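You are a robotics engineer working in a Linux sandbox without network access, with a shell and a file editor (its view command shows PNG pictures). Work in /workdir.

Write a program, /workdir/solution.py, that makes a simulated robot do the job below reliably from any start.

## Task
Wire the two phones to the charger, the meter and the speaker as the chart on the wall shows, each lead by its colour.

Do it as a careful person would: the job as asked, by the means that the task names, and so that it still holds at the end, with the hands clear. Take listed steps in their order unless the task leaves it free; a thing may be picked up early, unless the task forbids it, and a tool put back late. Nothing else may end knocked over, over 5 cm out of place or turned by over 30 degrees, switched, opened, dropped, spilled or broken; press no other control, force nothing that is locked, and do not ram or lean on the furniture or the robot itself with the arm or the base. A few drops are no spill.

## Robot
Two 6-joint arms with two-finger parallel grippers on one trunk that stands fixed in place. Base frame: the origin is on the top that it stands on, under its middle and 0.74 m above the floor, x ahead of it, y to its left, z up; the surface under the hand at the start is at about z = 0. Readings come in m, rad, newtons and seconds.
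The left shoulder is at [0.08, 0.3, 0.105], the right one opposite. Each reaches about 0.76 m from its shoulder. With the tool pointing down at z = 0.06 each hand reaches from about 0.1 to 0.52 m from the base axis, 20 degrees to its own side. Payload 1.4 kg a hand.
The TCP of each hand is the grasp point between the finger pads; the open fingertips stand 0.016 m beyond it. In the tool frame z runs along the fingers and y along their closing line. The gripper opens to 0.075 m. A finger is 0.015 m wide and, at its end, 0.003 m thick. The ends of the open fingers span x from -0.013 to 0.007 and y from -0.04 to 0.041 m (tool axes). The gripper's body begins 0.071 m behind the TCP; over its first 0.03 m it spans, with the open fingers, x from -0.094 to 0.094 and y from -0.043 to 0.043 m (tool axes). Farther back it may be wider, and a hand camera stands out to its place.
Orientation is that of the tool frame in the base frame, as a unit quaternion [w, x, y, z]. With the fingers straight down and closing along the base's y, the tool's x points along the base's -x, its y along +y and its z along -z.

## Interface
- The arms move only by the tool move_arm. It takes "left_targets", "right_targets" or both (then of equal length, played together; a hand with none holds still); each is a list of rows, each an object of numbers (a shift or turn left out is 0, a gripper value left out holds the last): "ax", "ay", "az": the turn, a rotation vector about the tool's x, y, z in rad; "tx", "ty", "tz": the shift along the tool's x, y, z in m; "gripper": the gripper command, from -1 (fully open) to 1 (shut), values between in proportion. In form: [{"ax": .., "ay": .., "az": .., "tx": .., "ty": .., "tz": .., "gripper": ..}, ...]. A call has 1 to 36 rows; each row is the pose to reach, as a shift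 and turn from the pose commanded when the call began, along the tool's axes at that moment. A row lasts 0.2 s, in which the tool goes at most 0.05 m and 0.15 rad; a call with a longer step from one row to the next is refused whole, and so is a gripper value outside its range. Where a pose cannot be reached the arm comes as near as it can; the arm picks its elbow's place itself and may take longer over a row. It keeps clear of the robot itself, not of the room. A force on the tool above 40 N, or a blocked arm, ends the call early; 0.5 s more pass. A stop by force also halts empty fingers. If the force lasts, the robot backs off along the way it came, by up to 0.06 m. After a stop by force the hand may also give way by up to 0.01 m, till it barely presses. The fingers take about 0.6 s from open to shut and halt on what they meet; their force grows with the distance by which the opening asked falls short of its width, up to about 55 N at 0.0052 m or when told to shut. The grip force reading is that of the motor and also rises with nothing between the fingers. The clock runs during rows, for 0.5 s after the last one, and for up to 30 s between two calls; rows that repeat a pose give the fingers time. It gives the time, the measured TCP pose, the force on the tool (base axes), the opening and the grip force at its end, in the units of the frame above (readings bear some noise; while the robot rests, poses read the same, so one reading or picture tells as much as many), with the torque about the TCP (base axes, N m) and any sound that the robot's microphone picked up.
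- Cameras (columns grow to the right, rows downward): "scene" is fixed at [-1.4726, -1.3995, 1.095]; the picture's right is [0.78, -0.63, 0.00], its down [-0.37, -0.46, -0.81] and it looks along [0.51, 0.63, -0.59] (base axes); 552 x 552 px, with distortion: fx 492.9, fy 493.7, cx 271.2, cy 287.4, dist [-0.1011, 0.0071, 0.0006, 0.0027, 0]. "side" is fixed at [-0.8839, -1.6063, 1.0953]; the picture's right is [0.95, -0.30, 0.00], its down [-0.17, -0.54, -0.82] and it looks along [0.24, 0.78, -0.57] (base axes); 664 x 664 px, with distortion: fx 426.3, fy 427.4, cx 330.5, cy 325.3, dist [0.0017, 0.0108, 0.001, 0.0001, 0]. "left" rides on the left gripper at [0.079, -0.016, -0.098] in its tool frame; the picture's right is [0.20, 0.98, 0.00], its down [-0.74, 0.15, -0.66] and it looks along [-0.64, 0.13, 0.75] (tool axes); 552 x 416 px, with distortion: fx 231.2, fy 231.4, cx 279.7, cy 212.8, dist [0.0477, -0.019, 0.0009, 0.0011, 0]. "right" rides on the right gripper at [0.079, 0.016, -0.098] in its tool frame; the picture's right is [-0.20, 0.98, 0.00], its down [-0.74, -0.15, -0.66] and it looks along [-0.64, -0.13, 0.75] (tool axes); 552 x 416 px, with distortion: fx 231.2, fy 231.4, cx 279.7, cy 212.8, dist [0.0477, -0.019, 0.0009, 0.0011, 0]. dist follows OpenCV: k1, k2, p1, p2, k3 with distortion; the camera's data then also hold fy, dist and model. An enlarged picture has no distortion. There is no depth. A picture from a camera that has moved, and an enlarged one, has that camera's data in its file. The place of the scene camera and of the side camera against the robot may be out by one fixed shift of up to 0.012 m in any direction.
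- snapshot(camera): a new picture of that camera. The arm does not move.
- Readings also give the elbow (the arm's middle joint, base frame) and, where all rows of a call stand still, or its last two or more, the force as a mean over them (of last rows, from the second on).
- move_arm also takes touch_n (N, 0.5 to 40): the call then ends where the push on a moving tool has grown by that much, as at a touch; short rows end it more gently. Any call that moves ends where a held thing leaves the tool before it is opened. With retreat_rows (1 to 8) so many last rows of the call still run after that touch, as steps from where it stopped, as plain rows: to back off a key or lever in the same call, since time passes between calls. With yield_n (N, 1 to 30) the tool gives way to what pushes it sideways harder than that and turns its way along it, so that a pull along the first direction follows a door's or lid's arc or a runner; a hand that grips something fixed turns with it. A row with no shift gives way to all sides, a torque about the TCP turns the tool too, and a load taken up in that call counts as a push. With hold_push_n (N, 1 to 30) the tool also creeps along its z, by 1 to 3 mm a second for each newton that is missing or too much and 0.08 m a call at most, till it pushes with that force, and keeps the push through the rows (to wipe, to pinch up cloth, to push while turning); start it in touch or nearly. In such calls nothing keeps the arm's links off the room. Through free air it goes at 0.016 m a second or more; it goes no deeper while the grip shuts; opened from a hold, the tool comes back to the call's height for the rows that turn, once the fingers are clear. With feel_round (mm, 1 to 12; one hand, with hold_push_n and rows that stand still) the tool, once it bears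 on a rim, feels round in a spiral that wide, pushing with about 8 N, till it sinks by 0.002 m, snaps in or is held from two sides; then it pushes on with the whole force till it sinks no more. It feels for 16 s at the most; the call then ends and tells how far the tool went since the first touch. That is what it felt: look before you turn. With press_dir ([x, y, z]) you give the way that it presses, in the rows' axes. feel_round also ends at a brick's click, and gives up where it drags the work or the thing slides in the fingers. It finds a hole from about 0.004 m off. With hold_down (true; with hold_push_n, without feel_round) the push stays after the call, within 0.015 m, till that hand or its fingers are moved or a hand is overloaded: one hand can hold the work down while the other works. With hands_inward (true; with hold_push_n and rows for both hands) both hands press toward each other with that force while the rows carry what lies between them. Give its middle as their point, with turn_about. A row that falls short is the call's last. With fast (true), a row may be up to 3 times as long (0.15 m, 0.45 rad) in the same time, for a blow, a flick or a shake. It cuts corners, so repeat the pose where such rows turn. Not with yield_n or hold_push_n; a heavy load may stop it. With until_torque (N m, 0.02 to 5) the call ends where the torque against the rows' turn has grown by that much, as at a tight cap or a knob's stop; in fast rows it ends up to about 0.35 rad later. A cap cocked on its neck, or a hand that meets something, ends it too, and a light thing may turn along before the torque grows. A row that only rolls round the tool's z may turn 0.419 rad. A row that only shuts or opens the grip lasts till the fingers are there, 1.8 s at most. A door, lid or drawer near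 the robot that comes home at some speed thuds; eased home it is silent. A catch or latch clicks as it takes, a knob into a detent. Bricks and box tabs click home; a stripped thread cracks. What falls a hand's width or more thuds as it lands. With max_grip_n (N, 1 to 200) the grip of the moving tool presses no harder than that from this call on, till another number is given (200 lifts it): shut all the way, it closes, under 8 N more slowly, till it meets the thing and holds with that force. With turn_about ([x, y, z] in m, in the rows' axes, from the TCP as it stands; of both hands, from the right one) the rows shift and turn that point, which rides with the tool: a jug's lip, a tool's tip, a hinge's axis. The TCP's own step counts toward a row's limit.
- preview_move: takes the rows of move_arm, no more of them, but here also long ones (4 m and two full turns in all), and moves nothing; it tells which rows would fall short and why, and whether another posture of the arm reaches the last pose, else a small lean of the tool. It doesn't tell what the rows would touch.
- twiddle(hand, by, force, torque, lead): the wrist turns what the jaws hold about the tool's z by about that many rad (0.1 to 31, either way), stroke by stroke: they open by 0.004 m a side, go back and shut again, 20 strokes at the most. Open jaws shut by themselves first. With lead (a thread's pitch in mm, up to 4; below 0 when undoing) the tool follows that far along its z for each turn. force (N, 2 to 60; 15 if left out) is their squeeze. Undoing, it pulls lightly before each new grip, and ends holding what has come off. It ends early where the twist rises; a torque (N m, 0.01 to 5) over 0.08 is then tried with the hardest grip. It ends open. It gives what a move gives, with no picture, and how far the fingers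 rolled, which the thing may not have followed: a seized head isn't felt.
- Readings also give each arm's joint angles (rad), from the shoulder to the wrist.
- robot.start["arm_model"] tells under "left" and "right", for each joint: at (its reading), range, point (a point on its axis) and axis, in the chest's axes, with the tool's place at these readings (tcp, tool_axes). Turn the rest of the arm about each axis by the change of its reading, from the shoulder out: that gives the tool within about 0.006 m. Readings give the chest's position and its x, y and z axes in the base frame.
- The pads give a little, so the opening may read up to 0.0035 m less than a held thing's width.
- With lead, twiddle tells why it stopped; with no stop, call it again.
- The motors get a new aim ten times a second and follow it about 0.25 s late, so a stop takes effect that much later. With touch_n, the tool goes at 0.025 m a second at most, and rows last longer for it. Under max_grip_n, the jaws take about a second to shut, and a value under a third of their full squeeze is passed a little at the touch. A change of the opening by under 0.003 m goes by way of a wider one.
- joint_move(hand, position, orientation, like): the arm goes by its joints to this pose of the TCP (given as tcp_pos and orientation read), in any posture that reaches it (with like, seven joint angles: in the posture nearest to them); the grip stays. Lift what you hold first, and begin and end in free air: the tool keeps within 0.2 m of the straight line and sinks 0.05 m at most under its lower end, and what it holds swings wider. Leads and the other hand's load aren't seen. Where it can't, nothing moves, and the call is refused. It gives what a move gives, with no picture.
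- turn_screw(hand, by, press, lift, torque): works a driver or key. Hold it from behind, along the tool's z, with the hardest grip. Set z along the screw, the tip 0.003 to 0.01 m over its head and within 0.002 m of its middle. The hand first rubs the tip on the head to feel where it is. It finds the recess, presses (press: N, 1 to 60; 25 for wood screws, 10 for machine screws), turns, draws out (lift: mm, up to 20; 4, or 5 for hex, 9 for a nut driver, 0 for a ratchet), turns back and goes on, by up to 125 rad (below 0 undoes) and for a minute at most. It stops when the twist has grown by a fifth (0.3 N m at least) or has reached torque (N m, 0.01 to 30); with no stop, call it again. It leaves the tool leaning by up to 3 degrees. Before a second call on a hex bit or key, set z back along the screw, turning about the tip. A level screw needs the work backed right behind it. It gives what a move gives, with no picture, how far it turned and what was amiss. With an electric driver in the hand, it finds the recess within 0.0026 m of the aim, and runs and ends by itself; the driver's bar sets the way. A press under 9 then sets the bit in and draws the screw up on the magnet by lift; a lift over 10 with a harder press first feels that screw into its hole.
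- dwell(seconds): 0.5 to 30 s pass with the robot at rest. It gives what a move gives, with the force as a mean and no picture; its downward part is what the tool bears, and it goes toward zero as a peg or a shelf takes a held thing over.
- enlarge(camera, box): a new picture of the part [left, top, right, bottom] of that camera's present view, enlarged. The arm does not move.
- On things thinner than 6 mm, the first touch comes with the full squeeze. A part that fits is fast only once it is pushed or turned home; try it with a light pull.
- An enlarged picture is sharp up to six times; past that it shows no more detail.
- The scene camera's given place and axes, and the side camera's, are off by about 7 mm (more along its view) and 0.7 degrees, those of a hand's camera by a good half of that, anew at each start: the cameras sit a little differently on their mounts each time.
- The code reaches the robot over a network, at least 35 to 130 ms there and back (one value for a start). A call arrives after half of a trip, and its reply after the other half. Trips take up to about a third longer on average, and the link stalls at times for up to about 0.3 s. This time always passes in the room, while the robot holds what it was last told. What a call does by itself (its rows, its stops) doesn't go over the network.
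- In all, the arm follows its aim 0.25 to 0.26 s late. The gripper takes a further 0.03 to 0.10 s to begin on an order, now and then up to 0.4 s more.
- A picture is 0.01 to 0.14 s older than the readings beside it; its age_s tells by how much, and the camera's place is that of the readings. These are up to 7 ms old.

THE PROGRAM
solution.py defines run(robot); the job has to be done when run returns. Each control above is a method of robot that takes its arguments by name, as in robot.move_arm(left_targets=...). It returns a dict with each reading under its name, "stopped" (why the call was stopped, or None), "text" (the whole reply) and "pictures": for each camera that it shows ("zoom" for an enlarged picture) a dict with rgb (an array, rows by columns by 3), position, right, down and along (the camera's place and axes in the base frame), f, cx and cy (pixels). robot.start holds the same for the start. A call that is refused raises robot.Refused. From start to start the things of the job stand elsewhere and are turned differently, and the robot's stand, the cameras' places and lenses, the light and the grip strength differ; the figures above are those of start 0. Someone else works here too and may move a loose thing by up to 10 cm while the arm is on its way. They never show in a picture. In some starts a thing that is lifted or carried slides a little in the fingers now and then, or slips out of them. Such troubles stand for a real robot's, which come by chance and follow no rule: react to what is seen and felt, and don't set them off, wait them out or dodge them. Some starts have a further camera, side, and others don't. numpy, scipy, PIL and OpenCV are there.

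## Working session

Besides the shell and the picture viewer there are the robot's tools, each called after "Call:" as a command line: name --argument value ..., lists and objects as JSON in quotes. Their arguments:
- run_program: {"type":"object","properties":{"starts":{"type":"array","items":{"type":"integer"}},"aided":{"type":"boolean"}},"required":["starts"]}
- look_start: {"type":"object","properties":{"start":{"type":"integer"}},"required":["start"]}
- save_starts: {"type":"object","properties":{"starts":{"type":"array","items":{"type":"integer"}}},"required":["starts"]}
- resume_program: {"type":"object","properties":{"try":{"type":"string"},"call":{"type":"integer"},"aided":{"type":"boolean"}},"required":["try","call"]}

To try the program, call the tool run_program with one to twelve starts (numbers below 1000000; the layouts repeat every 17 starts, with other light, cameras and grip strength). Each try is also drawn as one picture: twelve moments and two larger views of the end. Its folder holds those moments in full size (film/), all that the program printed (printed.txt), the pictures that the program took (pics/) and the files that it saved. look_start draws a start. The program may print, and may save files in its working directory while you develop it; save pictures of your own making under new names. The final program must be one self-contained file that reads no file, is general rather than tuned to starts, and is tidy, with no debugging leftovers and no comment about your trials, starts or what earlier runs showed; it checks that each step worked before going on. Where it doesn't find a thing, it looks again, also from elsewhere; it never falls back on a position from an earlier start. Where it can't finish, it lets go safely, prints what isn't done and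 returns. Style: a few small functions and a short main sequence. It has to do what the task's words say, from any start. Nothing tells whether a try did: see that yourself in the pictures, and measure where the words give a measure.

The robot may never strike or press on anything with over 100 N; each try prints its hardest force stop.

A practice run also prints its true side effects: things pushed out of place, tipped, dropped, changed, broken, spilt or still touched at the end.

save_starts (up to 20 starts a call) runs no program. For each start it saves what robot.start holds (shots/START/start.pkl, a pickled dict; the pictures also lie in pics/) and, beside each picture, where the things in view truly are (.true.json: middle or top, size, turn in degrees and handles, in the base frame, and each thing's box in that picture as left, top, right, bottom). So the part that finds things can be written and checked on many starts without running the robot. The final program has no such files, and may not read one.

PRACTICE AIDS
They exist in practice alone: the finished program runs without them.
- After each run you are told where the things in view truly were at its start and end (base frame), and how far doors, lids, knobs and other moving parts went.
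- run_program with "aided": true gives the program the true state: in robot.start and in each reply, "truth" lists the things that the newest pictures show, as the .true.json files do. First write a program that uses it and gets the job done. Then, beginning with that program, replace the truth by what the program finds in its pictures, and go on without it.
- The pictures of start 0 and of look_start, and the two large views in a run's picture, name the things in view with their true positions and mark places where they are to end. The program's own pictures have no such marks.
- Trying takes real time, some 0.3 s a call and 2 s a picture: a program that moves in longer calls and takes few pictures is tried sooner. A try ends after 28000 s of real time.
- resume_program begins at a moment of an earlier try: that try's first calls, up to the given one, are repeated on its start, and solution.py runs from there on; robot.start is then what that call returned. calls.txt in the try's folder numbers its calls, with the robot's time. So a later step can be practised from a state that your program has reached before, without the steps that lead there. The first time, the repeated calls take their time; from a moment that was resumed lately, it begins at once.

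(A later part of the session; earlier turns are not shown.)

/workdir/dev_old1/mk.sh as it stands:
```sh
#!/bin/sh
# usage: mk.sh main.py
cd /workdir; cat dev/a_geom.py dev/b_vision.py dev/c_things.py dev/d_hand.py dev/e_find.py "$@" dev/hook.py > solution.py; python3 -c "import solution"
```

```bash
cd /workdir && ls && ls dev tmp runs && wc -l dev/*.py && cat dev/mk.sh
```

```text
dev
dev_old1
dev_old2
dev_old3
pics
runs
shots
solution.py
start0
tmp
dev:
a_geom.py
b_vision.py
base.py
c_things.py
d_hand.py
e1.py
e2.py
e3.py
e4.py
e5.py
e_find.py
f_handle.py
g_job.py
geo0.py
hook.py
mk.sh
t1.py
t2.py
t3.py
t4.py
t5.py
vis0.py
x1.py
x2.py
x3.py
x4.py
x5.py
x6.py
x7.py
x8.py

runs:
002_start0
003_start0
004_start0
005_start1
005_start10
005_start11
005_start12
005_start15
005_start2
005_start6
005_start7
006_start0
007_start0
007_start6
008_start0
009_start0
010_start0
011_start0
012_start0
013_start0
013_start2
014_start0
014_start10
014_start2
014_start4
015_start0
016_start17
016_start18
016_start20
016_start21
016_start24
016_start25
016_start26
016_start27
016_start29
016_start31
016_start32
016_start33
017_start17
017_start24
017_start25
017_start33
018_start13
018_start5
018_start6
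018_start9

tmp:
_all.py
a.png
b.png
blk.py
c1.py
cmd.py
col.py
col2.py
col3.py
col4.py
crop.py
dbg.py
dims.py
ev.sh
g.pkl
h1.py
h2.py
h3.py
harv2.py
harvest.py
hi.py
kin.py
lay.py
lib.py
list.py
m0.png
m1.png
m2.png
mm.py
mock.py
mont.py
pnp.py
poses.pkl
pushes.py
q1.py
q2.py
q3.py
reach.py
reach2.py
side.py
sp.py
top.py
top1.png
top2.png
v1.py
v2.py
v3.py
v4.py
v5.py
v6.py
v7.py
v8.py
v9.py
w031.png
w032.png
w231.png
w232.png
    80 dev/a_geom.py
   214 dev/b_vision.py
    36 dev/base.py
   101 dev/c_things.py
   231 dev/d_hand.py
    17 dev/e1.py
    16 dev/e2.py
    19 dev/e3.py
    22 dev/e4.py
    13 dev/e5.py
   140 dev/e_find.py
   276 dev/f_handle.py
   159 dev/g_job.py
    90 dev/geo0.py
    54 dev/hook.py
    11 dev/t1.py
    45 dev/t2.py
    45 dev/t3.py
    22 dev/t4.py
    25 dev/t5.py
   121 dev/vis0.py
    22 dev/x1.py
    65 dev/x2.py
    78 dev/x3.py
   102 dev/x4.py
    16 dev/x5.py
     9 dev/x6.py
    33 dev/x7.py
    41 dev/x8.py
  2103 total
#!/bin/sh
# usage: mk.sh [extra.py ...]   builds the development solution.py (with hook)
cd /workdir; (cat dev/a_geom.py dev/b_vision.py dev/c_things.py dev/d_hand.py dev/e_find.py dev/f_handle.py dev/g_job.py; echo "REPLAY=()"; cat /dev/null "$@" dev/hook.py) > solution.py; python3 -c "import solution"
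```

```bash
cd /workdir && cat dev/a_geom.py dev/b_vision.py
```

```text
"""Wire two phones, a charger, a meter and a speaker with five coloured leads, as the wall chart shows.

Poses are 4 x 4 matrices in metres. The world frame is the shelf's: x points into the devices, whose
faces lie at x = 0, and z = 0 is the table. A plug's frame sits in the middle of the front of its
body, with x along its metal tip, so that it equals the socket's frame once the plug is home.
"""
from collections import Counter, namedtuple
from itertools import groupby, permutations, product

import cv2
import numpy as np
from numpy.linalg import inv, norm
from scipy.spatial.transform import Rotation

MM = 0.001
DEG = np.pi / 180
RNG = np.random.default_rng(0)


class Trouble(Exception):
    """A step did not work."""


# ---------------------------------------------------------------- geometry

def rot(vector):
    return cv2.Rodrigues(np.array(vector, float))[0]


def frame(place=(0, 0, 0), axes=np.eye(3)):
    pose = np.eye(4)
    pose[:3, :3], pose[:3, 3] = axes, place
    return pose


def shift(x=0., y=0., z=0.):
    return frame((x, y, z))


def nudge(step):
    """The pose for a shift and a rotation vector."""
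    return frame(step[:3], rot(step[3:]))


def gap(a, b):
    """The shift and rotation vector from pose a to pose b, in a's axes."""
    step = inv(a) @ b
    return np.r_[step[:3, 3], Rotation.from_matrix(step[:3, :3]).as_rotvec()]


def level(place, yaw=0.):
    return frame(place, rot([0, 0, yaw]))


def tool(place, yaw=0., tilt=0.):
    """A tool pose whose fingers point down, and forward by tilt."""
    return level(place, yaw) @ frame(axes=rot([0, np.pi - tilt, 0]))


def heading(pose):
    """The yaw of a plug or a tool, taken from its y axis."""
    return np.arctan2(-pose[0, 1], pose[1, 1])


def carry(pose, points):
    return np.asarray(points) @ np.swapaxes(pose[..., :3, :3], -1, -2) + (
        pose[:3, 3] if pose.ndim == 2 else pose[:, None, :3, 3])


def unit(v):
    return v / (norm(v, axis=-1, keepdims=True) + 1e-12)


def dot(a, b):
    return (a * b).sum(-1)


def grid(*axes):
    return np.stack(np.meshgrid(*axes, indexing='ij'), -1).reshape(-1, len(axes))


# ---------------------------------------------------------------- pictures

# hue and its half width in degrees, least and most saturation, most brightness
TINTS = {'red': (3, 9, .5, 2, 2), 'orange': (22, 7, .58, 2, 2), 'yellow': (48, 9, .6, 2, 2),
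         'wood': (37, 8, .28, .62, 2), 'green': (122, 30, .18, .48, 2), 'pink': (342, 18, .18, .48, 2),
         'purple': (275, 22, .3, 2, 2), 'blue': (223, 14, .38, 2, 2), 'black': (0, 200, -1, .4, .25),
         'grey': (0, 200, -1, .26, 2), 'any': (0, 200, -1, 2, 2)}
TINT = {name: i for i, name in enumerate(TINTS)}
TINT_TABLE = np.array(list(TINTS.values()), np.float32)
TABLE_COLOUR = np.float32([.285, .4, .295])  # pictures are balanced so that the green table has this colour


def likeness(hsv, tint):
    """How well colours match a tint, from 0 to 1."""
    hue, width, low, high, bright = np.moveaxis(TINT_TABLE[tint], -1, 0)
    off = np.abs((hsv[..., 0] - hue + 180) % 360 - 180)
    room = np.minimum(np.minimum(hsv[..., 1] - low, high - hsv[..., 1]), 2 * (bright - hsv[..., 2]))
    return np.clip((width - off) / 6 + .5, 0, 1) * np.clip(room / .1 + .5, 0, 1)


def peek(image, pixels):
    """The image's values at these pixels; zero outside it."""
    flat = pixels.reshape(len(pixels), -1, 2).astype(np.float32)
    return cv2.remap(image, flat, None, cv2.INTER_LINEAR).reshape(pixels.shape[:-1] + image.shape[2:])


def balance(rgb, gains):
    """Gains that give the table its standard colour; the given ones if it is hardly in view."""
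    some = cv2.blur(rgb.astype(np.float32), (5, 5))[::4, ::4]
    hsv = cv2.cvtColor(some, cv2.COLOR_RGB2HSV)
    table = some[(np.abs(hsv[..., 0] - 105) < 40) & (hsv[..., 1] > .22) & (hsv[..., 2] > .6 * hsv[..., 2].mean())]
    if gains is None:
        return TABLE_COLOUR / np.median(table, 0)
    if len(table) < .1 * hsv[..., 0].size:
        return gains
    return gains * TABLE_COLOUR[1] / (gains[1] * np.median(table[:, 1]))


class Picture:
    """An undistorted picture with its camera's pose; free is 0 where the gripper covers it."""

    def __init__(self, shot, pose, gains):
        self.rgb = cv2.GaussianBlur(shot['rgb'] * gains, (0, 0), .7)
        self.hsv = cv2.cvtColor(self.rgb, cv2.COLOR_RGB2HSV)
        self.f, self.centre, self.pose = shot['f'], np.array([shot['cx'], shot['cy']]), pose
        self.free = np.ones(self.rgb.shape[:2], np.float32)

    def project(self, points):
        """Pixels of points given in the camera's frame."""
        return self.centre + self.f * points[..., :2] / np.maximum(points[..., 2:], MM)

    def pixels(self, points):
        return self.project(carry(inv(self.pose), points))

    def cover(self, points, margin):
        """Mark the hull of these points as covered."""
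        hull = cv2.convexHull(np.rint(self.pixels(points)).astype(np.int32))
        cv2.fillConvexPoly(self.free, hull, 0)
        cv2.polylines(self.free, [hull], True, 0, max(1, int(2 * margin * self.f / .12)))

    def match(self, spots, poses, blur):
        """For each pose, how well spots (x, y, z, tint, weight) show their tints."""
        total = 0
        for tint in np.unique(spots[:, 3]):
            like = cv2.GaussianBlur((likeness(self.hsv, int(tint)) - .5) * self.free, (0, 0), blur)
            some = spots[spots[:, 3] == tint]
            total = total + peek(like, self.pixels(carry(poses, some[:, :3]))) @ some[:, 4]
        return 2 * total / np.abs(spots[:, 4]).sum()


def spots(tint, weight, xs, ys, zs):
    return grid(xs, ys, zs, [TINT[tint]], [weight])


# ---------------------------------------------------------------- fitting shapes to pictures

EDGE = np.dtype([('at', float, 3), ('n1', float, 3), ('n2', float, 3), ('radius', float),
                 ('inside', int), ('outside', int), ('weight', float), ('hole', bool)])


def box_edges(low, high, radius, inside, outside='any', step=4 * MM, keep=lambda normal: True):
    """Samples along the rounded edges of a box, each with the normals of its two faces."""
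    low, high, rows = np.add(low, radius), np.subtract(high, radius), []
    for axis, s1, s2 in grid(range(3), (-1, 1), (-1, 1)):
        n1, n2 = s1 * np.eye(3)[axis - 1], s2 * np.eye(3)[axis - 2]
        count = int(round((high - low)[axis] / step)) * keep(n1 + n2)
        for i in range(count):
            at = np.where(n1 + n2 > 0, high, low)
            at[axis] = low[axis] + (i + .5) / count * (high - low)[axis]
            rows.append((at, n1, n2, radius, TINT[inside], TINT[outside], 1, False))
    return np.array(rows, EDGE)


def corner_edges(low, high, radius, inside):
    """Samples on the rounded corners of a box."""
    rows = []
    for *signs, axis, angle in grid((-1, 1), (-1, 1), (-1, 1), range(3), (30, 60)):
        pole, side = (np.roll(v, axis) * signs for v in ([1, 0, 0], [0, np.cos(angle * DEG), np.sin(angle * DEG)]))
        at = np.where(np.greater(signs, 0), high - radius, low + radius)
        rows.append((at, pole, side, radius, TINT[inside], TINT['any'], 1, False))
    return np.array(rows, EDGE)


def patch_edges(corners, normal, inside, outside, count, hole=False):
    """Samples round a flat patch."""
    rows = []
    for a, b in zip(corners, np.roll(corners, -1, 0)):
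        out = unit(np.cross(b - a, normal))
        out *= np.sign(out @ (a - corners.mean(0)))
        for t in np.linspace(0, 1, count + 2)[1:-1]:
            rows.append((a + t * (b - a), normal, unit(.01 * out - normal), 0, TINT[inside], TINT[outside],
                         1 + hole, hole))
    return np.array(rows, EDGE)


class Shape:
    """Edge samples, and boxes (low and high corner) that can hide them.

    Side faces seen at a flatter angle than glance only mirror what lies behind them, and count as unseen.
    """

    def __init__(self, edges, solids, glance=0.):
        self.edges, self.solids, self.glance = np.concatenate(edges), np.array(solids), glance

    def outline(self, picture, pose):
        """The samples that are seen, with their points and outward normals in the camera's frame."""
        view, edges = inv(picture.pose) @ pose, self.edges
        eye = inv(view)[:3, 3]
        sight = unit(edges['at'] - eye)
        out = unit(np.cross(np.cross(edges['n1'], edges['n2']), sight))
        out *= np.sign(dot(out, edges['n1'] + edges['n2']))[:, None]
        at = edges['at'] + edges['radius'][:, None] * out
        hits = (self.solids - (at + .5 * MM * out)[:, None, None]) / (eye - at + 1e-9)[:, None, None]
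        hidden = (np.maximum(hits.min(2).max(2), .005) < np.minimum(hits.max(2).min(2), 1)).any(1)
        at = carry(view, at)
        first, second = (dot(edges[n], sight) + self.glance * edges[n][:, 1] ** 2 < 0 for n in ('n1', 'n2'))
        seen = (first != second) & ~hidden & (at[:, 2] > .03)
        seen &= peek(picture.free, picture.project(at)) > .99
        return edges[seen], at[seen], out[seen] @ view[:3, :3].T


def find_edges(picture, edges, pixels, normals, reach, blur):
    """Along each normal, the three likeliest edges: their distances in pixels and their strengths."""
    steps = np.arange(-reach - 3., reach + 4) * blur
    line = pixels[:, None] + steps[:, None] * normals[:, None]
    side = 1.5 * blur * normals[:, None, ::-1] * [1, -1]
    colour = sum(peek(picture.rgb, line + s * side) for s in (-1, 0, 1)) / 3
    hsv = cv2.cvtColor(colour, cv2.COLOR_RGB2HSV)
    inside, outside = likeness(hsv, edges['inside'][:, None]), likeness(hsv, edges['outside'][:, None])
    change = colour[:, 2:] - colour[:, :-2]
    dark, telling = edges['hole'][:, None], edges['inside'][:, None] < TINT['black']
    slope = np.where(dark, np.maximum(change.sum(2), 0) / 1.7, norm(change, axis=2))
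    free = peek(picture.free, line) > .99
    gate = inside[:, :-6] * outside[:, 6:] * (1 - .9 * telling * inside[:, 6:]) * free[:, :-6] * free[:, 6:]
    peak = (slope[:, 2:-2] >= slope[:, 1:-3]) & (slope[:, 2:-2] >= slope[:, 3:-1])
    strength = np.sqrt(slope[:, 2:-2] * gate * peak / (colour[:, 3:-3].max(2) + .1))
    strength *= np.where(dark, np.sqrt(strength / (strength.max(1, keepdims=True) + 1e-9)), 1)
    i, j = np.arange(len(edges))[:, None], np.argsort(-strength, 1)[:, :3]
    before, at, after = (slope[i, j + k] for k in (1, 2, 3))
    distance = steps[3:-3][j] + blur * np.clip(.5 * (before - after) / (before - 2 * at + after - 1e-9), -.5, .5)
    return distance, np.clip(strength[i, j] / .2 - .7, 0, 1.5)


def edge_equations(shape, picture, pose, reach):
    """Edges found near the shape's outline, and how each moves (in pixels) with a step of the pose."""
    edges, at, out = shape.outline(picture, pose)
    if len(edges) < 4:
        return None
    scale = picture.f / at[:, 2]
    blur = max(1., .17 * MM * np.median(scale))
    distance, strength = find_edges(picture, edges, picture.project(at), unit(out[:, :2]),
                                    int(np.clip(reach * np.median(scale) / blur, 2, 50)), blur)
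    own = out @ (inv(picture.pose) @ pose)[:3, :3]
    rates = np.c_[own, np.cross(edges['at'], own)] * (scale / norm(out[:, :2], axis=1))[:, None]
    return distance, strength, rates, scale, .3 * edges['weight']


def fit(shape, pictures, prior, spread, reaches, start=None):
    """The shape's pose, its covariance and the share of its outline that lies on edges.

    spread is the covariance of the prior in the shape's axes; reaches are the search distances in mm.
    """
    pose, stiffness = prior if start is None else start, inv(spread)
    for reach in np.multiply(reaches, MM):
        parts = [p for p in (edge_equations(shape, picture, pose, reach) for picture in pictures) if p]
        if not parts:
            return prior, spread, 0.
        distance, strength, rates, scale, weight = map(np.concatenate, zip(*parts))
        moved, loose = gap(prior, pose), rates / (reach * scale[:, None])
        steps = RNG.multivariate_normal(np.zeros(6), inv(stiffness + loose.T @ loose * 24 / len(rates)),
                                        48 if reach > MM else 1, method='cholesky')
        steps[0] = 0
        for share in (.4, .3, .2, .15, .1, .1, .07, .07):
            width = np.maximum(.6, reach * scale * share)[:, None]
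            miss = distance - (steps @ rates.T)[..., None]
            pull = strength / (1 + (miss / width) ** 2 / 2) ** 2
            support = pull.sum(2) + .3
            pull *= weight[:, None] / width ** 2 / support[..., None]
            hessian = (rates.T * pull.sum(2)[:, None]) @ rates + stiffness
            slope = (pull * miss).sum(2) @ rates - (steps + moved) @ stiffness
            steps += np.linalg.solve(hessian, slope[..., None])[..., 0]
        best = np.argmax(np.log(support) @ weight - dot((steps + moved) @ stiffness, steps + moved) / 2)
        pose = pose @ nudge(steps[best])
    close = np.abs(miss[best]) < np.maximum(1, .15 * MM * scale)[:, None]
    return pose, inv(hessian[best]), (close & (strength > 0)).any(1).mean()


def spread(shifts, turns, about=(0, 0, 0)):
    """The covariance of a pose that is unsure by shifts (mm) and by turns (degrees) about a point."""
    lever = np.eye(6)
    lever[:3, 3:] = np.cross(np.eye(3), about)
    return lever @ np.diag(np.r_[np.ones(3) * shifts * MM, np.ones(3) * turns * DEG] ** 2) @ lever.T
```

```bash
cd /workdir && cat dev/c_things.py dev/d_hand.py
```

```text
# ---------------------------------------------------------------- the things (sizes in mm)

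SHELF_TOP, SHELF_FRONT, SHELF_ENDS = 30, -3.5, (-307.4, 227.7)
# y of the middle, width, depth, height, edge radius, tint
DEVICES = {'speaker': (175, 84, 70, 72, 2.8, 'grey'), 'white phone': (78, 66, 135, 15, 3.8, 'any'),
           'charger': (-40, 126, 90, 44, 3.4, 'grey'), 'meter': (-166, 84, 60, 44, 3.7, 'yellow'),
           'pink phone': (-263, 66, 135, 15, 3.8, 'pink')}
# device, kind, y, z
SOCKETS = {'speaker 5 V': ('speaker', 'barrel', 195, 45), 'speaker AUX': ('speaker', 'jack', 155, 45),
           'white phone jack': ('white phone', 'jack', 97, 36.6), 'white phone USB': ('white phone', 'C', 70, 36.6),
           'charger 5 V': ('charger', 'barrel', 2, 45), 'charger 1': ('charger', 'A', -40, 45),
           'charger 2': ('charger', 'A', -82, 45), 'meter IN': ('meter', 'C', -146, 45),
           'meter OUT': ('meter', 'A', -186, 45), 'pink phone USB': ('pink phone', 'C', -263, 36.6)}
# half width and half height of the dark opening
OPENINGS = {'barrel': (2.7, 2.7), 'jack': (2, 2), 'A': (6.37, 2.46), 'C': (4.85, 1.8)}
# width and height of the body, length of the metal tip
PLUGS = {'barrel': (11, 11, 10), 'jack': (10, 10, 14), 'A': (16, 9, 9), 'C': (13, 8, 7)}
BODY = 26 * MM
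MIDDLE = np.array([-BODY / 2, 0, 0])


def opening_edges(kind, y, z):
    wide, high = OPENINGS[kind]
    if wide == high:
        angles = np.arange(12) * np.pi / 6
        ring, count = np.c_[np.cos(angles), np.sin(angles)] / np.cos(np.pi / 12), 1
    else:
        ring, count = np.array([[-1, -1], [1, -1], [1, 1], [-1, 1]]), 4
    corners = np.c_[0 * ring[:, 0], ring * [wide, high] + [y, z]] * MM
    return patch_edges(corners, [-1, 0, 0], 'any', 'any', count, hole=True)


def device_box(name):
    y, width, depth, height = DEVICES[name][:4]
    return np.array([[0, y - width / 2, SHELF_TOP], [depth, y + width / 2, SHELF_TOP + height]]) * MM


def device_edges(name):
    """A device's openings and its outline above the cradle, or a phone's screen."""
    (low, high), (radius, tint) = device_box(name), DEVICES[name][4:]
    parts = [opening_edges(*socket[1:]) for socket in SOCKETS.values() if socket[0] == name]
    if 'phone' in name:
        screen = grid((low[0] + 4 * MM, high[0] - 3 * MM), (low[1] + 4.1 * MM, high[1] - 4.1 * MM), [high[2]])
        return parts + [patch_edges(screen[[0, 1, 3, 2]], [0, 0, 1], 'grey', 'any', 14)]
    outline = box_edges(low, high, radius * MM, tint, keep=lambda normal: normal[2] >= 0)
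    return parts + [outline[outline['at'][:, 2] > 40 * MM]]


def shelf_shape():
    board = np.array([[SHELF_FRONT, SHELF_ENDS[0], 0], [140, SHELF_ENDS[1], SHELF_TOP]]) * MM
    edges = [box_edges(*board, .3 * MM, 'wood', 'green', 5 * MM, lambda normal: normal[0] < 0 and normal[2] <= 0)]
    edges += [part for name in DEVICES for part in device_edges(name)]
    return Shape(edges, np.array([board] + [device_box(name) for name in DEVICES]) + [[1.2 * MM], [-1.2 * MM]])


def shelf_spots():
    along = np.linspace(*SHELF_ENDS, 32)[1:-1]
    parts = [spots('wood', 1, [SHELF_FRONT], along, (4, 26)), spots('green', 1, (-9, -20), along, [0]),
             spots('green', 1, [SHELF_FRONT], np.add(SHELF_ENDS, (-5, 5)), (5, 10, 15))]
    for y, width, _, height, _, tint in DEVICES.values():
        across = y + np.linspace(-.42, .42, 6) * width
        parts.append(spots('grey' if tint == 'any' else tint, 1 + (tint in ('yellow', 'pink')), [0], across,
                           SHELF_TOP + height * np.array([.2, .55, .85])))
    return np.vstack(parts) * [MM, MM, MM, 1, 1]


def plug_box(size):
    return np.array([[-BODY, -size[0] / 2 * MM, -size[1] / 2 * MM], [0, size[0] / 2 * MM, size[1] / 2 * MM]])


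def plug_shape(size, colour):
    """A plug's body. It is glossy, so its rim and any face seen at a flat angle take on other colours."""
    body, neck = plug_box(size), np.array([[-9, -2.9, -2.9], [0, 2.9, 2.9]]) * MM - [BODY, 0, 0]
    edges, black = np.r_[box_edges(*body, 2 * MM, colour, step=MM), corner_edges(*body, 2 * MM, colour)], colour == 'black'
    edges['radius'] -= (.27 if black else .1) * MM
    edges['inside'][black | (edges['at'][:, 2] > 0) & (edges['at'][:, 0] > -3 * MM)] = TINT['any']
    edges['hole'] = black
    return Shape([edges], [body + [[.8 * MM], [-.8 * MM]], neck], .2 * black)


def plug_spots(colour):
    """Points on a plug and its cable, and round it, about the middle of its body."""
    return np.vstack([spots(colour, 1, np.linspace(-10, 10, 7), (-3.5, 0, 3.5), [0]),
                      spots(colour, 2, (-15, -19, -23, -27), [0], [0]),
                      spots(colour, -1, (-8, 0, 8), (-13, 13), [0]),
                      spots(colour, -1, (-22, -28), (-8, 8), [0]),
                      spots(colour, -1.5, (19, 23), (-3, 0, 3), [0])]) * [MM, MM, MM, 1, 1]


def middle(pose):
    """The middle of a plug's body."""
    return carry(pose, MIDDLE)


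def socket_pose(name):
    return shift(0, *np.multiply(SOCKETS[name][2:], MM))


SHELF = shelf_shape()


# ---------------------------------------------------------------- a hand and its camera

FULL_WIDTH = 75 * MM
FINGERTIP = np.array([7, 1.1, 16]) * MM  # the corner nearest the camera, from the finger's inner face
# cuts through a finger: z, least and most x, least and most y from its inner face
FINGER = [grid((xa, xb), (ya, yb), [z]) * MM for z, xa, xb, ya, yb in (
    (16, -6, 7, 0, 2.3), (-11.5, -31, 7.6, .5, 7), (-38, -52, 8, 2, 17.5), (-70, -60, 10, 3, 32))]
PALM = grid((-20, 30), (-45, 45), (-66, -90)) * MM
JOINT_SLACK = .025  # a turn that takes up a joint's friction and play
WHOLE_VIEW = [20, 30, 540, 416]
TRAVEL_HEIGHT = .095
ROW_KEYS, LONGEST_ROW = ('tx', 'ty', 'tz', 'ax', 'ay', 'az'), (.046, .138, .16)


def camera_pose(shot):
    return frame(shot['position'], Rotation.from_matrix(np.c_[shot['right'], shot['down'], shot['along']]).as_matrix())


def aloft(pose):
    return shift(z=max(TRAVEL_HEIGHT - pose[2, 3], 0)) @ pose


class Hand:
    """One arm. Its readings are off, so a Kalman filter learns their errors from pictures of the shelf.

    The errors are six joint offsets, six joint sags, the tool's mounting and the shelf's place.
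    """

    def __init__(self, robot, side):
        self.robot, self.side, self.reply = robot, side, robot.start
        self.outward = 1 if side == 'left' else -1
        model, joints = robot.start['arm_model'][side], [0, 1, 3, 4, 5, 6]
        chest = np.array(robot.start['chest position'])
        self.zero, self.limits = np.array(model['at'])[joints], np.array(model['range'])[joints]
        self.points, self.axes = np.array(model['point'])[joints] + chest, unit(np.array(model['axis'])[joints])
        self.tip = frame(model['tcp'] + chest, Rotation.from_matrix(np.transpose(model['tool_axes'])).as_matrix())
        self.lens = robot.start['pictures'][side]
        self.eye = inv(self.reading()) @ camera_pose(self.lens)
        self.gains = balance(self.lens['rgb'], None)
        self.errors = np.r_[np.zeros(18), .44, .1, 0]
        self.doubt = np.diag(np.r_[.05, [.03] * 5, [.1] * 6, [.004] * 3, [.01] * 3, .04, .09, .002] ** 2)
        self.learnt_at, self.shut, self.heard = np.eye(4), False, ''

    def read(self, name):
        return np.array(self.reply[f'{self.side}_{name}'])

    def reading(self):
        return frame(self.read('tcp_pos'), Rotation.from_quat(np.roll(self.read('orientation'), -1)).as_matrix())

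    def forward(self, joints):
        """The tool's pose at these joint angles, and its Jacobian."""
        pose, axes, points = np.eye(4), [], []
        for axis, point, angle in zip(self.axes, self.points, joints - self.zero):
            axes.append(pose[:3, :3] @ axis)
            points.append(carry(pose, point))
            turn = rot(axis * angle)
            pose = pose @ frame(point - turn @ point, turn)
        pose = pose @ self.tip
        return pose, np.hstack([np.cross(axes, pose[:3, 3] - points), axes]).T

    def true_pose(self, joints, errors=None):
        errors = self.errors if errors is None else errors
        pose, rates = self.forward(joints)
        load = rates[2] + np.cross(rates[3:].T, -.1 * pose[:3, 2])[:, 2]
        return frame(-errors[18:]) @ self.forward(joints + errors[:6] + errors[6:12] * load)[0] @ nudge(errors[12:18])

    def solve(self, target, model, joints):
        """The joint angles at which the model gives the target pose, or None."""
        for _ in range(40):
            pose = model(joints)
            miss = (gap(pose, target).reshape(2, 3) @ pose[:3, :3].T).ravel()
            if norm(miss) < 5e-5:
                return joints
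            rates = self.forward(joints)[1]
            step = np.linalg.solve(rates.T @ rates + 1e-5 * np.eye(6), rates.T @ miss)
            joints = joints + step * min(1, .4 / np.abs(step).max())
        return None

    def reach(self, target, joints):
        """The joint angles near these that truly bring the tool to the target."""
        joints = self.solve(target, self.true_pose, joints)
        if joints is None:
            raise Trouble('a place is out of reach')
        return joints

    def joints(self):
        rough = self.read('joint angles')[[0, 1, 3, 4, 5, 6]]
        exact = self.solve(self.reading(), lambda joints: self.forward(joints)[0], rough)
        return rough if exact is None else exact

    def pose(self):
        return self.true_pose(self.joints())

    def leeway(self, *targets):
        """How far the joints stay from their limits at these poses, in radians.

        Negative if a pose is out of reach, or brings the gripper close to the shoulder or the trunk.
        """
        least = 1.
        for target in targets:
            gripper = carry(target, [[0, 0, 0], [0, 0, -.13], self.eye[:3, 3]])[:, :2] + self.errors[18:20]
            cramped = gripper[0, 0] < .17 or norm(gripper, axis=1).min() < .095
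            cramped |= norm(gripper - self.points[0, :2], axis=1).min() < .13
            joints = None if cramped else self.solve(target, self.true_pose, self.zero)
            if joints is None:
                return -1.
            least = min(least, *(joints - self.limits[:, 0]), *(self.limits[:, 1] - joints))
        return least

    def unsureness(self):
        """The pose's rates of change with the errors, and its covariance, in the tool's axes."""
        joints = self.joints()
        pose = self.true_pose(joints)
        rates = np.transpose([gap(pose, self.true_pose(joints, self.errors + step)) / MM for step in np.eye(21) * MM])
        return rates, rates @ self.doubt @ rates.T + spread(1.2, .25)

    def learn(self, measured, covariance):
        """Update the errors from a measured pose of the tool, unless it is much like the last one."""
        if norm(gap(self.learnt_at, measured) * [1, 1, 1, .1, .1, .1]) < 15 * MM:
            return
        before = self.errors
        for _ in range(2):
            rates, expected = self.unsureness()
            gain = self.doubt @ rates.T @ inv(expected + 4 * covariance)
            self.errors = before + gain @ (gap(self.pose(), measured) + rates @ (self.errors - before))
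        self.doubt, self.learnt_at = self.doubt - gain @ rates @ self.doubt, measured

    def play(self, path, grip=None, **options):
        """Move as the joints do along a path that begins where they are, while the fingers go to an opening."""
        poses = [self.forward(path[0])[0]]
        for a, b in zip(path, path[1:]):
            way = norm(gap(poses[-1], self.forward(b)[0]).reshape(2, 3), axis=1)
            count = 1 + int(max(np.r_[way, np.abs(b - a).max()] / LONGEST_ROW))
            poses += [self.forward(joints)[0] for joints in np.linspace(a, b, count + 1)[1:]]
        for i in range(0, len(poses) - 1, 36):
            rows = [dict(zip(ROW_KEYS, gap(poses[i], pose).tolist())) for pose in poses[i + 1:i + 37]]
            if grip is not None:
                rows[0]['gripper'], self.shut = float(1 - 2 * grip / FULL_WIDTH), not grip
            self.reply = self.robot.move_arm(**{f'{self.side}_targets': rows}, **options)
            self.heard += self.reply.get('heard') or ''
            if self.reply['stopped']:
                raise Trouble(self.reply['stopped'])

    def open(self, width):
        self.play([self.joints()] * 3, grip=width)

    def close(self, force):
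        self.play([self.joints()] * 3, grip=0, max_grip_n=force)

    def holds(self):
        return self.shut and self.read('width') > 4 * MM

    def go(self, *targets, stride=35 * MM, grip=None):
        """Move through these poses on straight lines, turning about the vertical the way that the wrist can."""
        path, here = [self.joints()], self.pose()
        for target in targets:
            yaws = np.array([heading(here), heading(target)])
            a, b = (level((0, 0, 0), -yaw) @ frame(axes=pose[:3, :3]) for yaw, pose in zip(yaws, (here, target)))
            way, lean = target[:3, 3] - here[:3, 3], gap(a, b)
            count = int(max(norm(way) / stride, (norm(lean) + np.ptp(yaws)) / (3.7 * stride))) + 1
            for t in np.arange(1, count + 1) / count:
                waypoint = level(here[:3, 3] + t * way, yaws @ [1 - t, t]) @ a @ nudge(t * lean)
                joints = self.solve(waypoint, self.true_pose, path[-1])
                path += [] if joints is None else [joints]
            here = target
        path.append(self.reach(here, path[-1]))
        self.play([path[0], *np.clip(path[1:], *(self.limits + [.02, -.02]).T)], grip)

    def travel(self, *targets, **options):
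        """Go up, over to the first pose, down to it and on through the others."""
        high = [aloft(pose) for pose in (self.pose(), targets[0]) if pose[2, 3] < TRAVEL_HEIGHT - .01]
        self.go(*high, *targets, **options)

    def park(self):
        self.travel(tool(np.array([.27, .42 * self.outward, .17]) - self.errors[18:], 0, 25 * DEG))

    def glide(self, step, run_up):
        """Move by a small step, but arrive along run_up, so that every joint's friction acts as last time."""
        joints, pose = self.joints(), self.pose() @ nudge(step)
        end, start = self.reach(pose, joints), self.reach(frame(-run_up) @ pose, joints)
        way = np.copysign(np.maximum(np.abs(end - start), JOINT_SLACK), end - start)
        self.play([joints, *(end - t * way for t in (1, 1, .7, .45, .25, .1, 0, 0))])

    def look(self, point=None, size=None):
        """A picture of the whole view, or one enlarged to show so many metres round a point."""
        pose, box = self.pose(), WHOLE_VIEW
        if point is not None:
            x, y, z = carry(inv(pose @ self.eye), point)
            half = np.clip(self.lens['f'] * size / z / 2, 46, 260) * np.array([1, .755])
            centre = np.array([self.lens['cx'], self.lens['cy']]) + self.lens['f'] * np.array([x, y]) / z
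            centre = np.clip(centre, half, [552, 416] - half)
            box = np.rint(np.r_[centre - half, centre + half]).astype(int).tolist()
        reply = self.robot.enlarge(camera=self.side, box=box)
        shot = reply['pictures']['zoom']
        self.heard += reply.get('heard') or ''
        self.gains = balance(shot['rgb'], self.gains)
        return self.hide_fingers(Picture(shot, pose @ self.eye, self.gains))

    def hide_fingers(self, picture, sides=(-1, 1)):
        pose = picture.pose @ inv(self.eye)
        picture.free[:] = 1
        picture.cover(carry(pose, PALM), MM)
        for side in sides:
            for cuts in zip(FINGER, FINGER[1:]):
                picture.cover(carry(pose, (np.vstack(cuts) + [0, self.read('width') / 2, 0]) * [1, side, 1]), .7 * MM)
        return picture

    def calibrate_eye(self):
        """Place the camera by where it sees the open fingertips, dark against the wall."""
        picture = self.look(carry(self.pose(), FINGERTIP * [1, 0, 1]), .12)
        bright, view, lhs, rhs = picture.hsv[..., 2], inv(self.eye), [], []
        dark = (bright < (np.percentile(bright, 3) + np.median(bright)) / 2).astype(np.uint8)
        for side in (-1, 1):
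            point = carry(view, (FINGERTIP + [0, self.read('width') / 2, 0]) * [1, side, 1])
            (x, y), r = picture.project(point).astype(int), int(16 * MM * picture.f / point[2])
            left, top = max(x - r, 0), max(y - r, 0)
            labels = cv2.connectedComponents(dark[top:y + 2 * r, left:x + r])[1]
            if not labels[-1].any():
                raise Trouble('a fingertip is not to be seen')
            rows, columns = np.nonzero(labels == np.bincount(labels[-1][labels[-1] > 0]).argmax())
            end = rows <= rows.min() + .6 * MM * picture.f / point[2]
            seen = np.array([columns[end].mean() + left, rows.min() + top - .5])
            across = np.c_[np.eye(2), (picture.centre - seen) / picture.f]
            lhs.append(across @ view[:3, :3])
            rhs.append(across @ point)
        correction = frame(np.linalg.lstsq(np.vstack(lhs), np.concatenate(rhs), rcond=None)[0])
        if norm(correction[:3, 3]) > 20 * MM:
            raise Trouble('the fingertips are not where they should be')
        self.eye = correction @ self.eye
```

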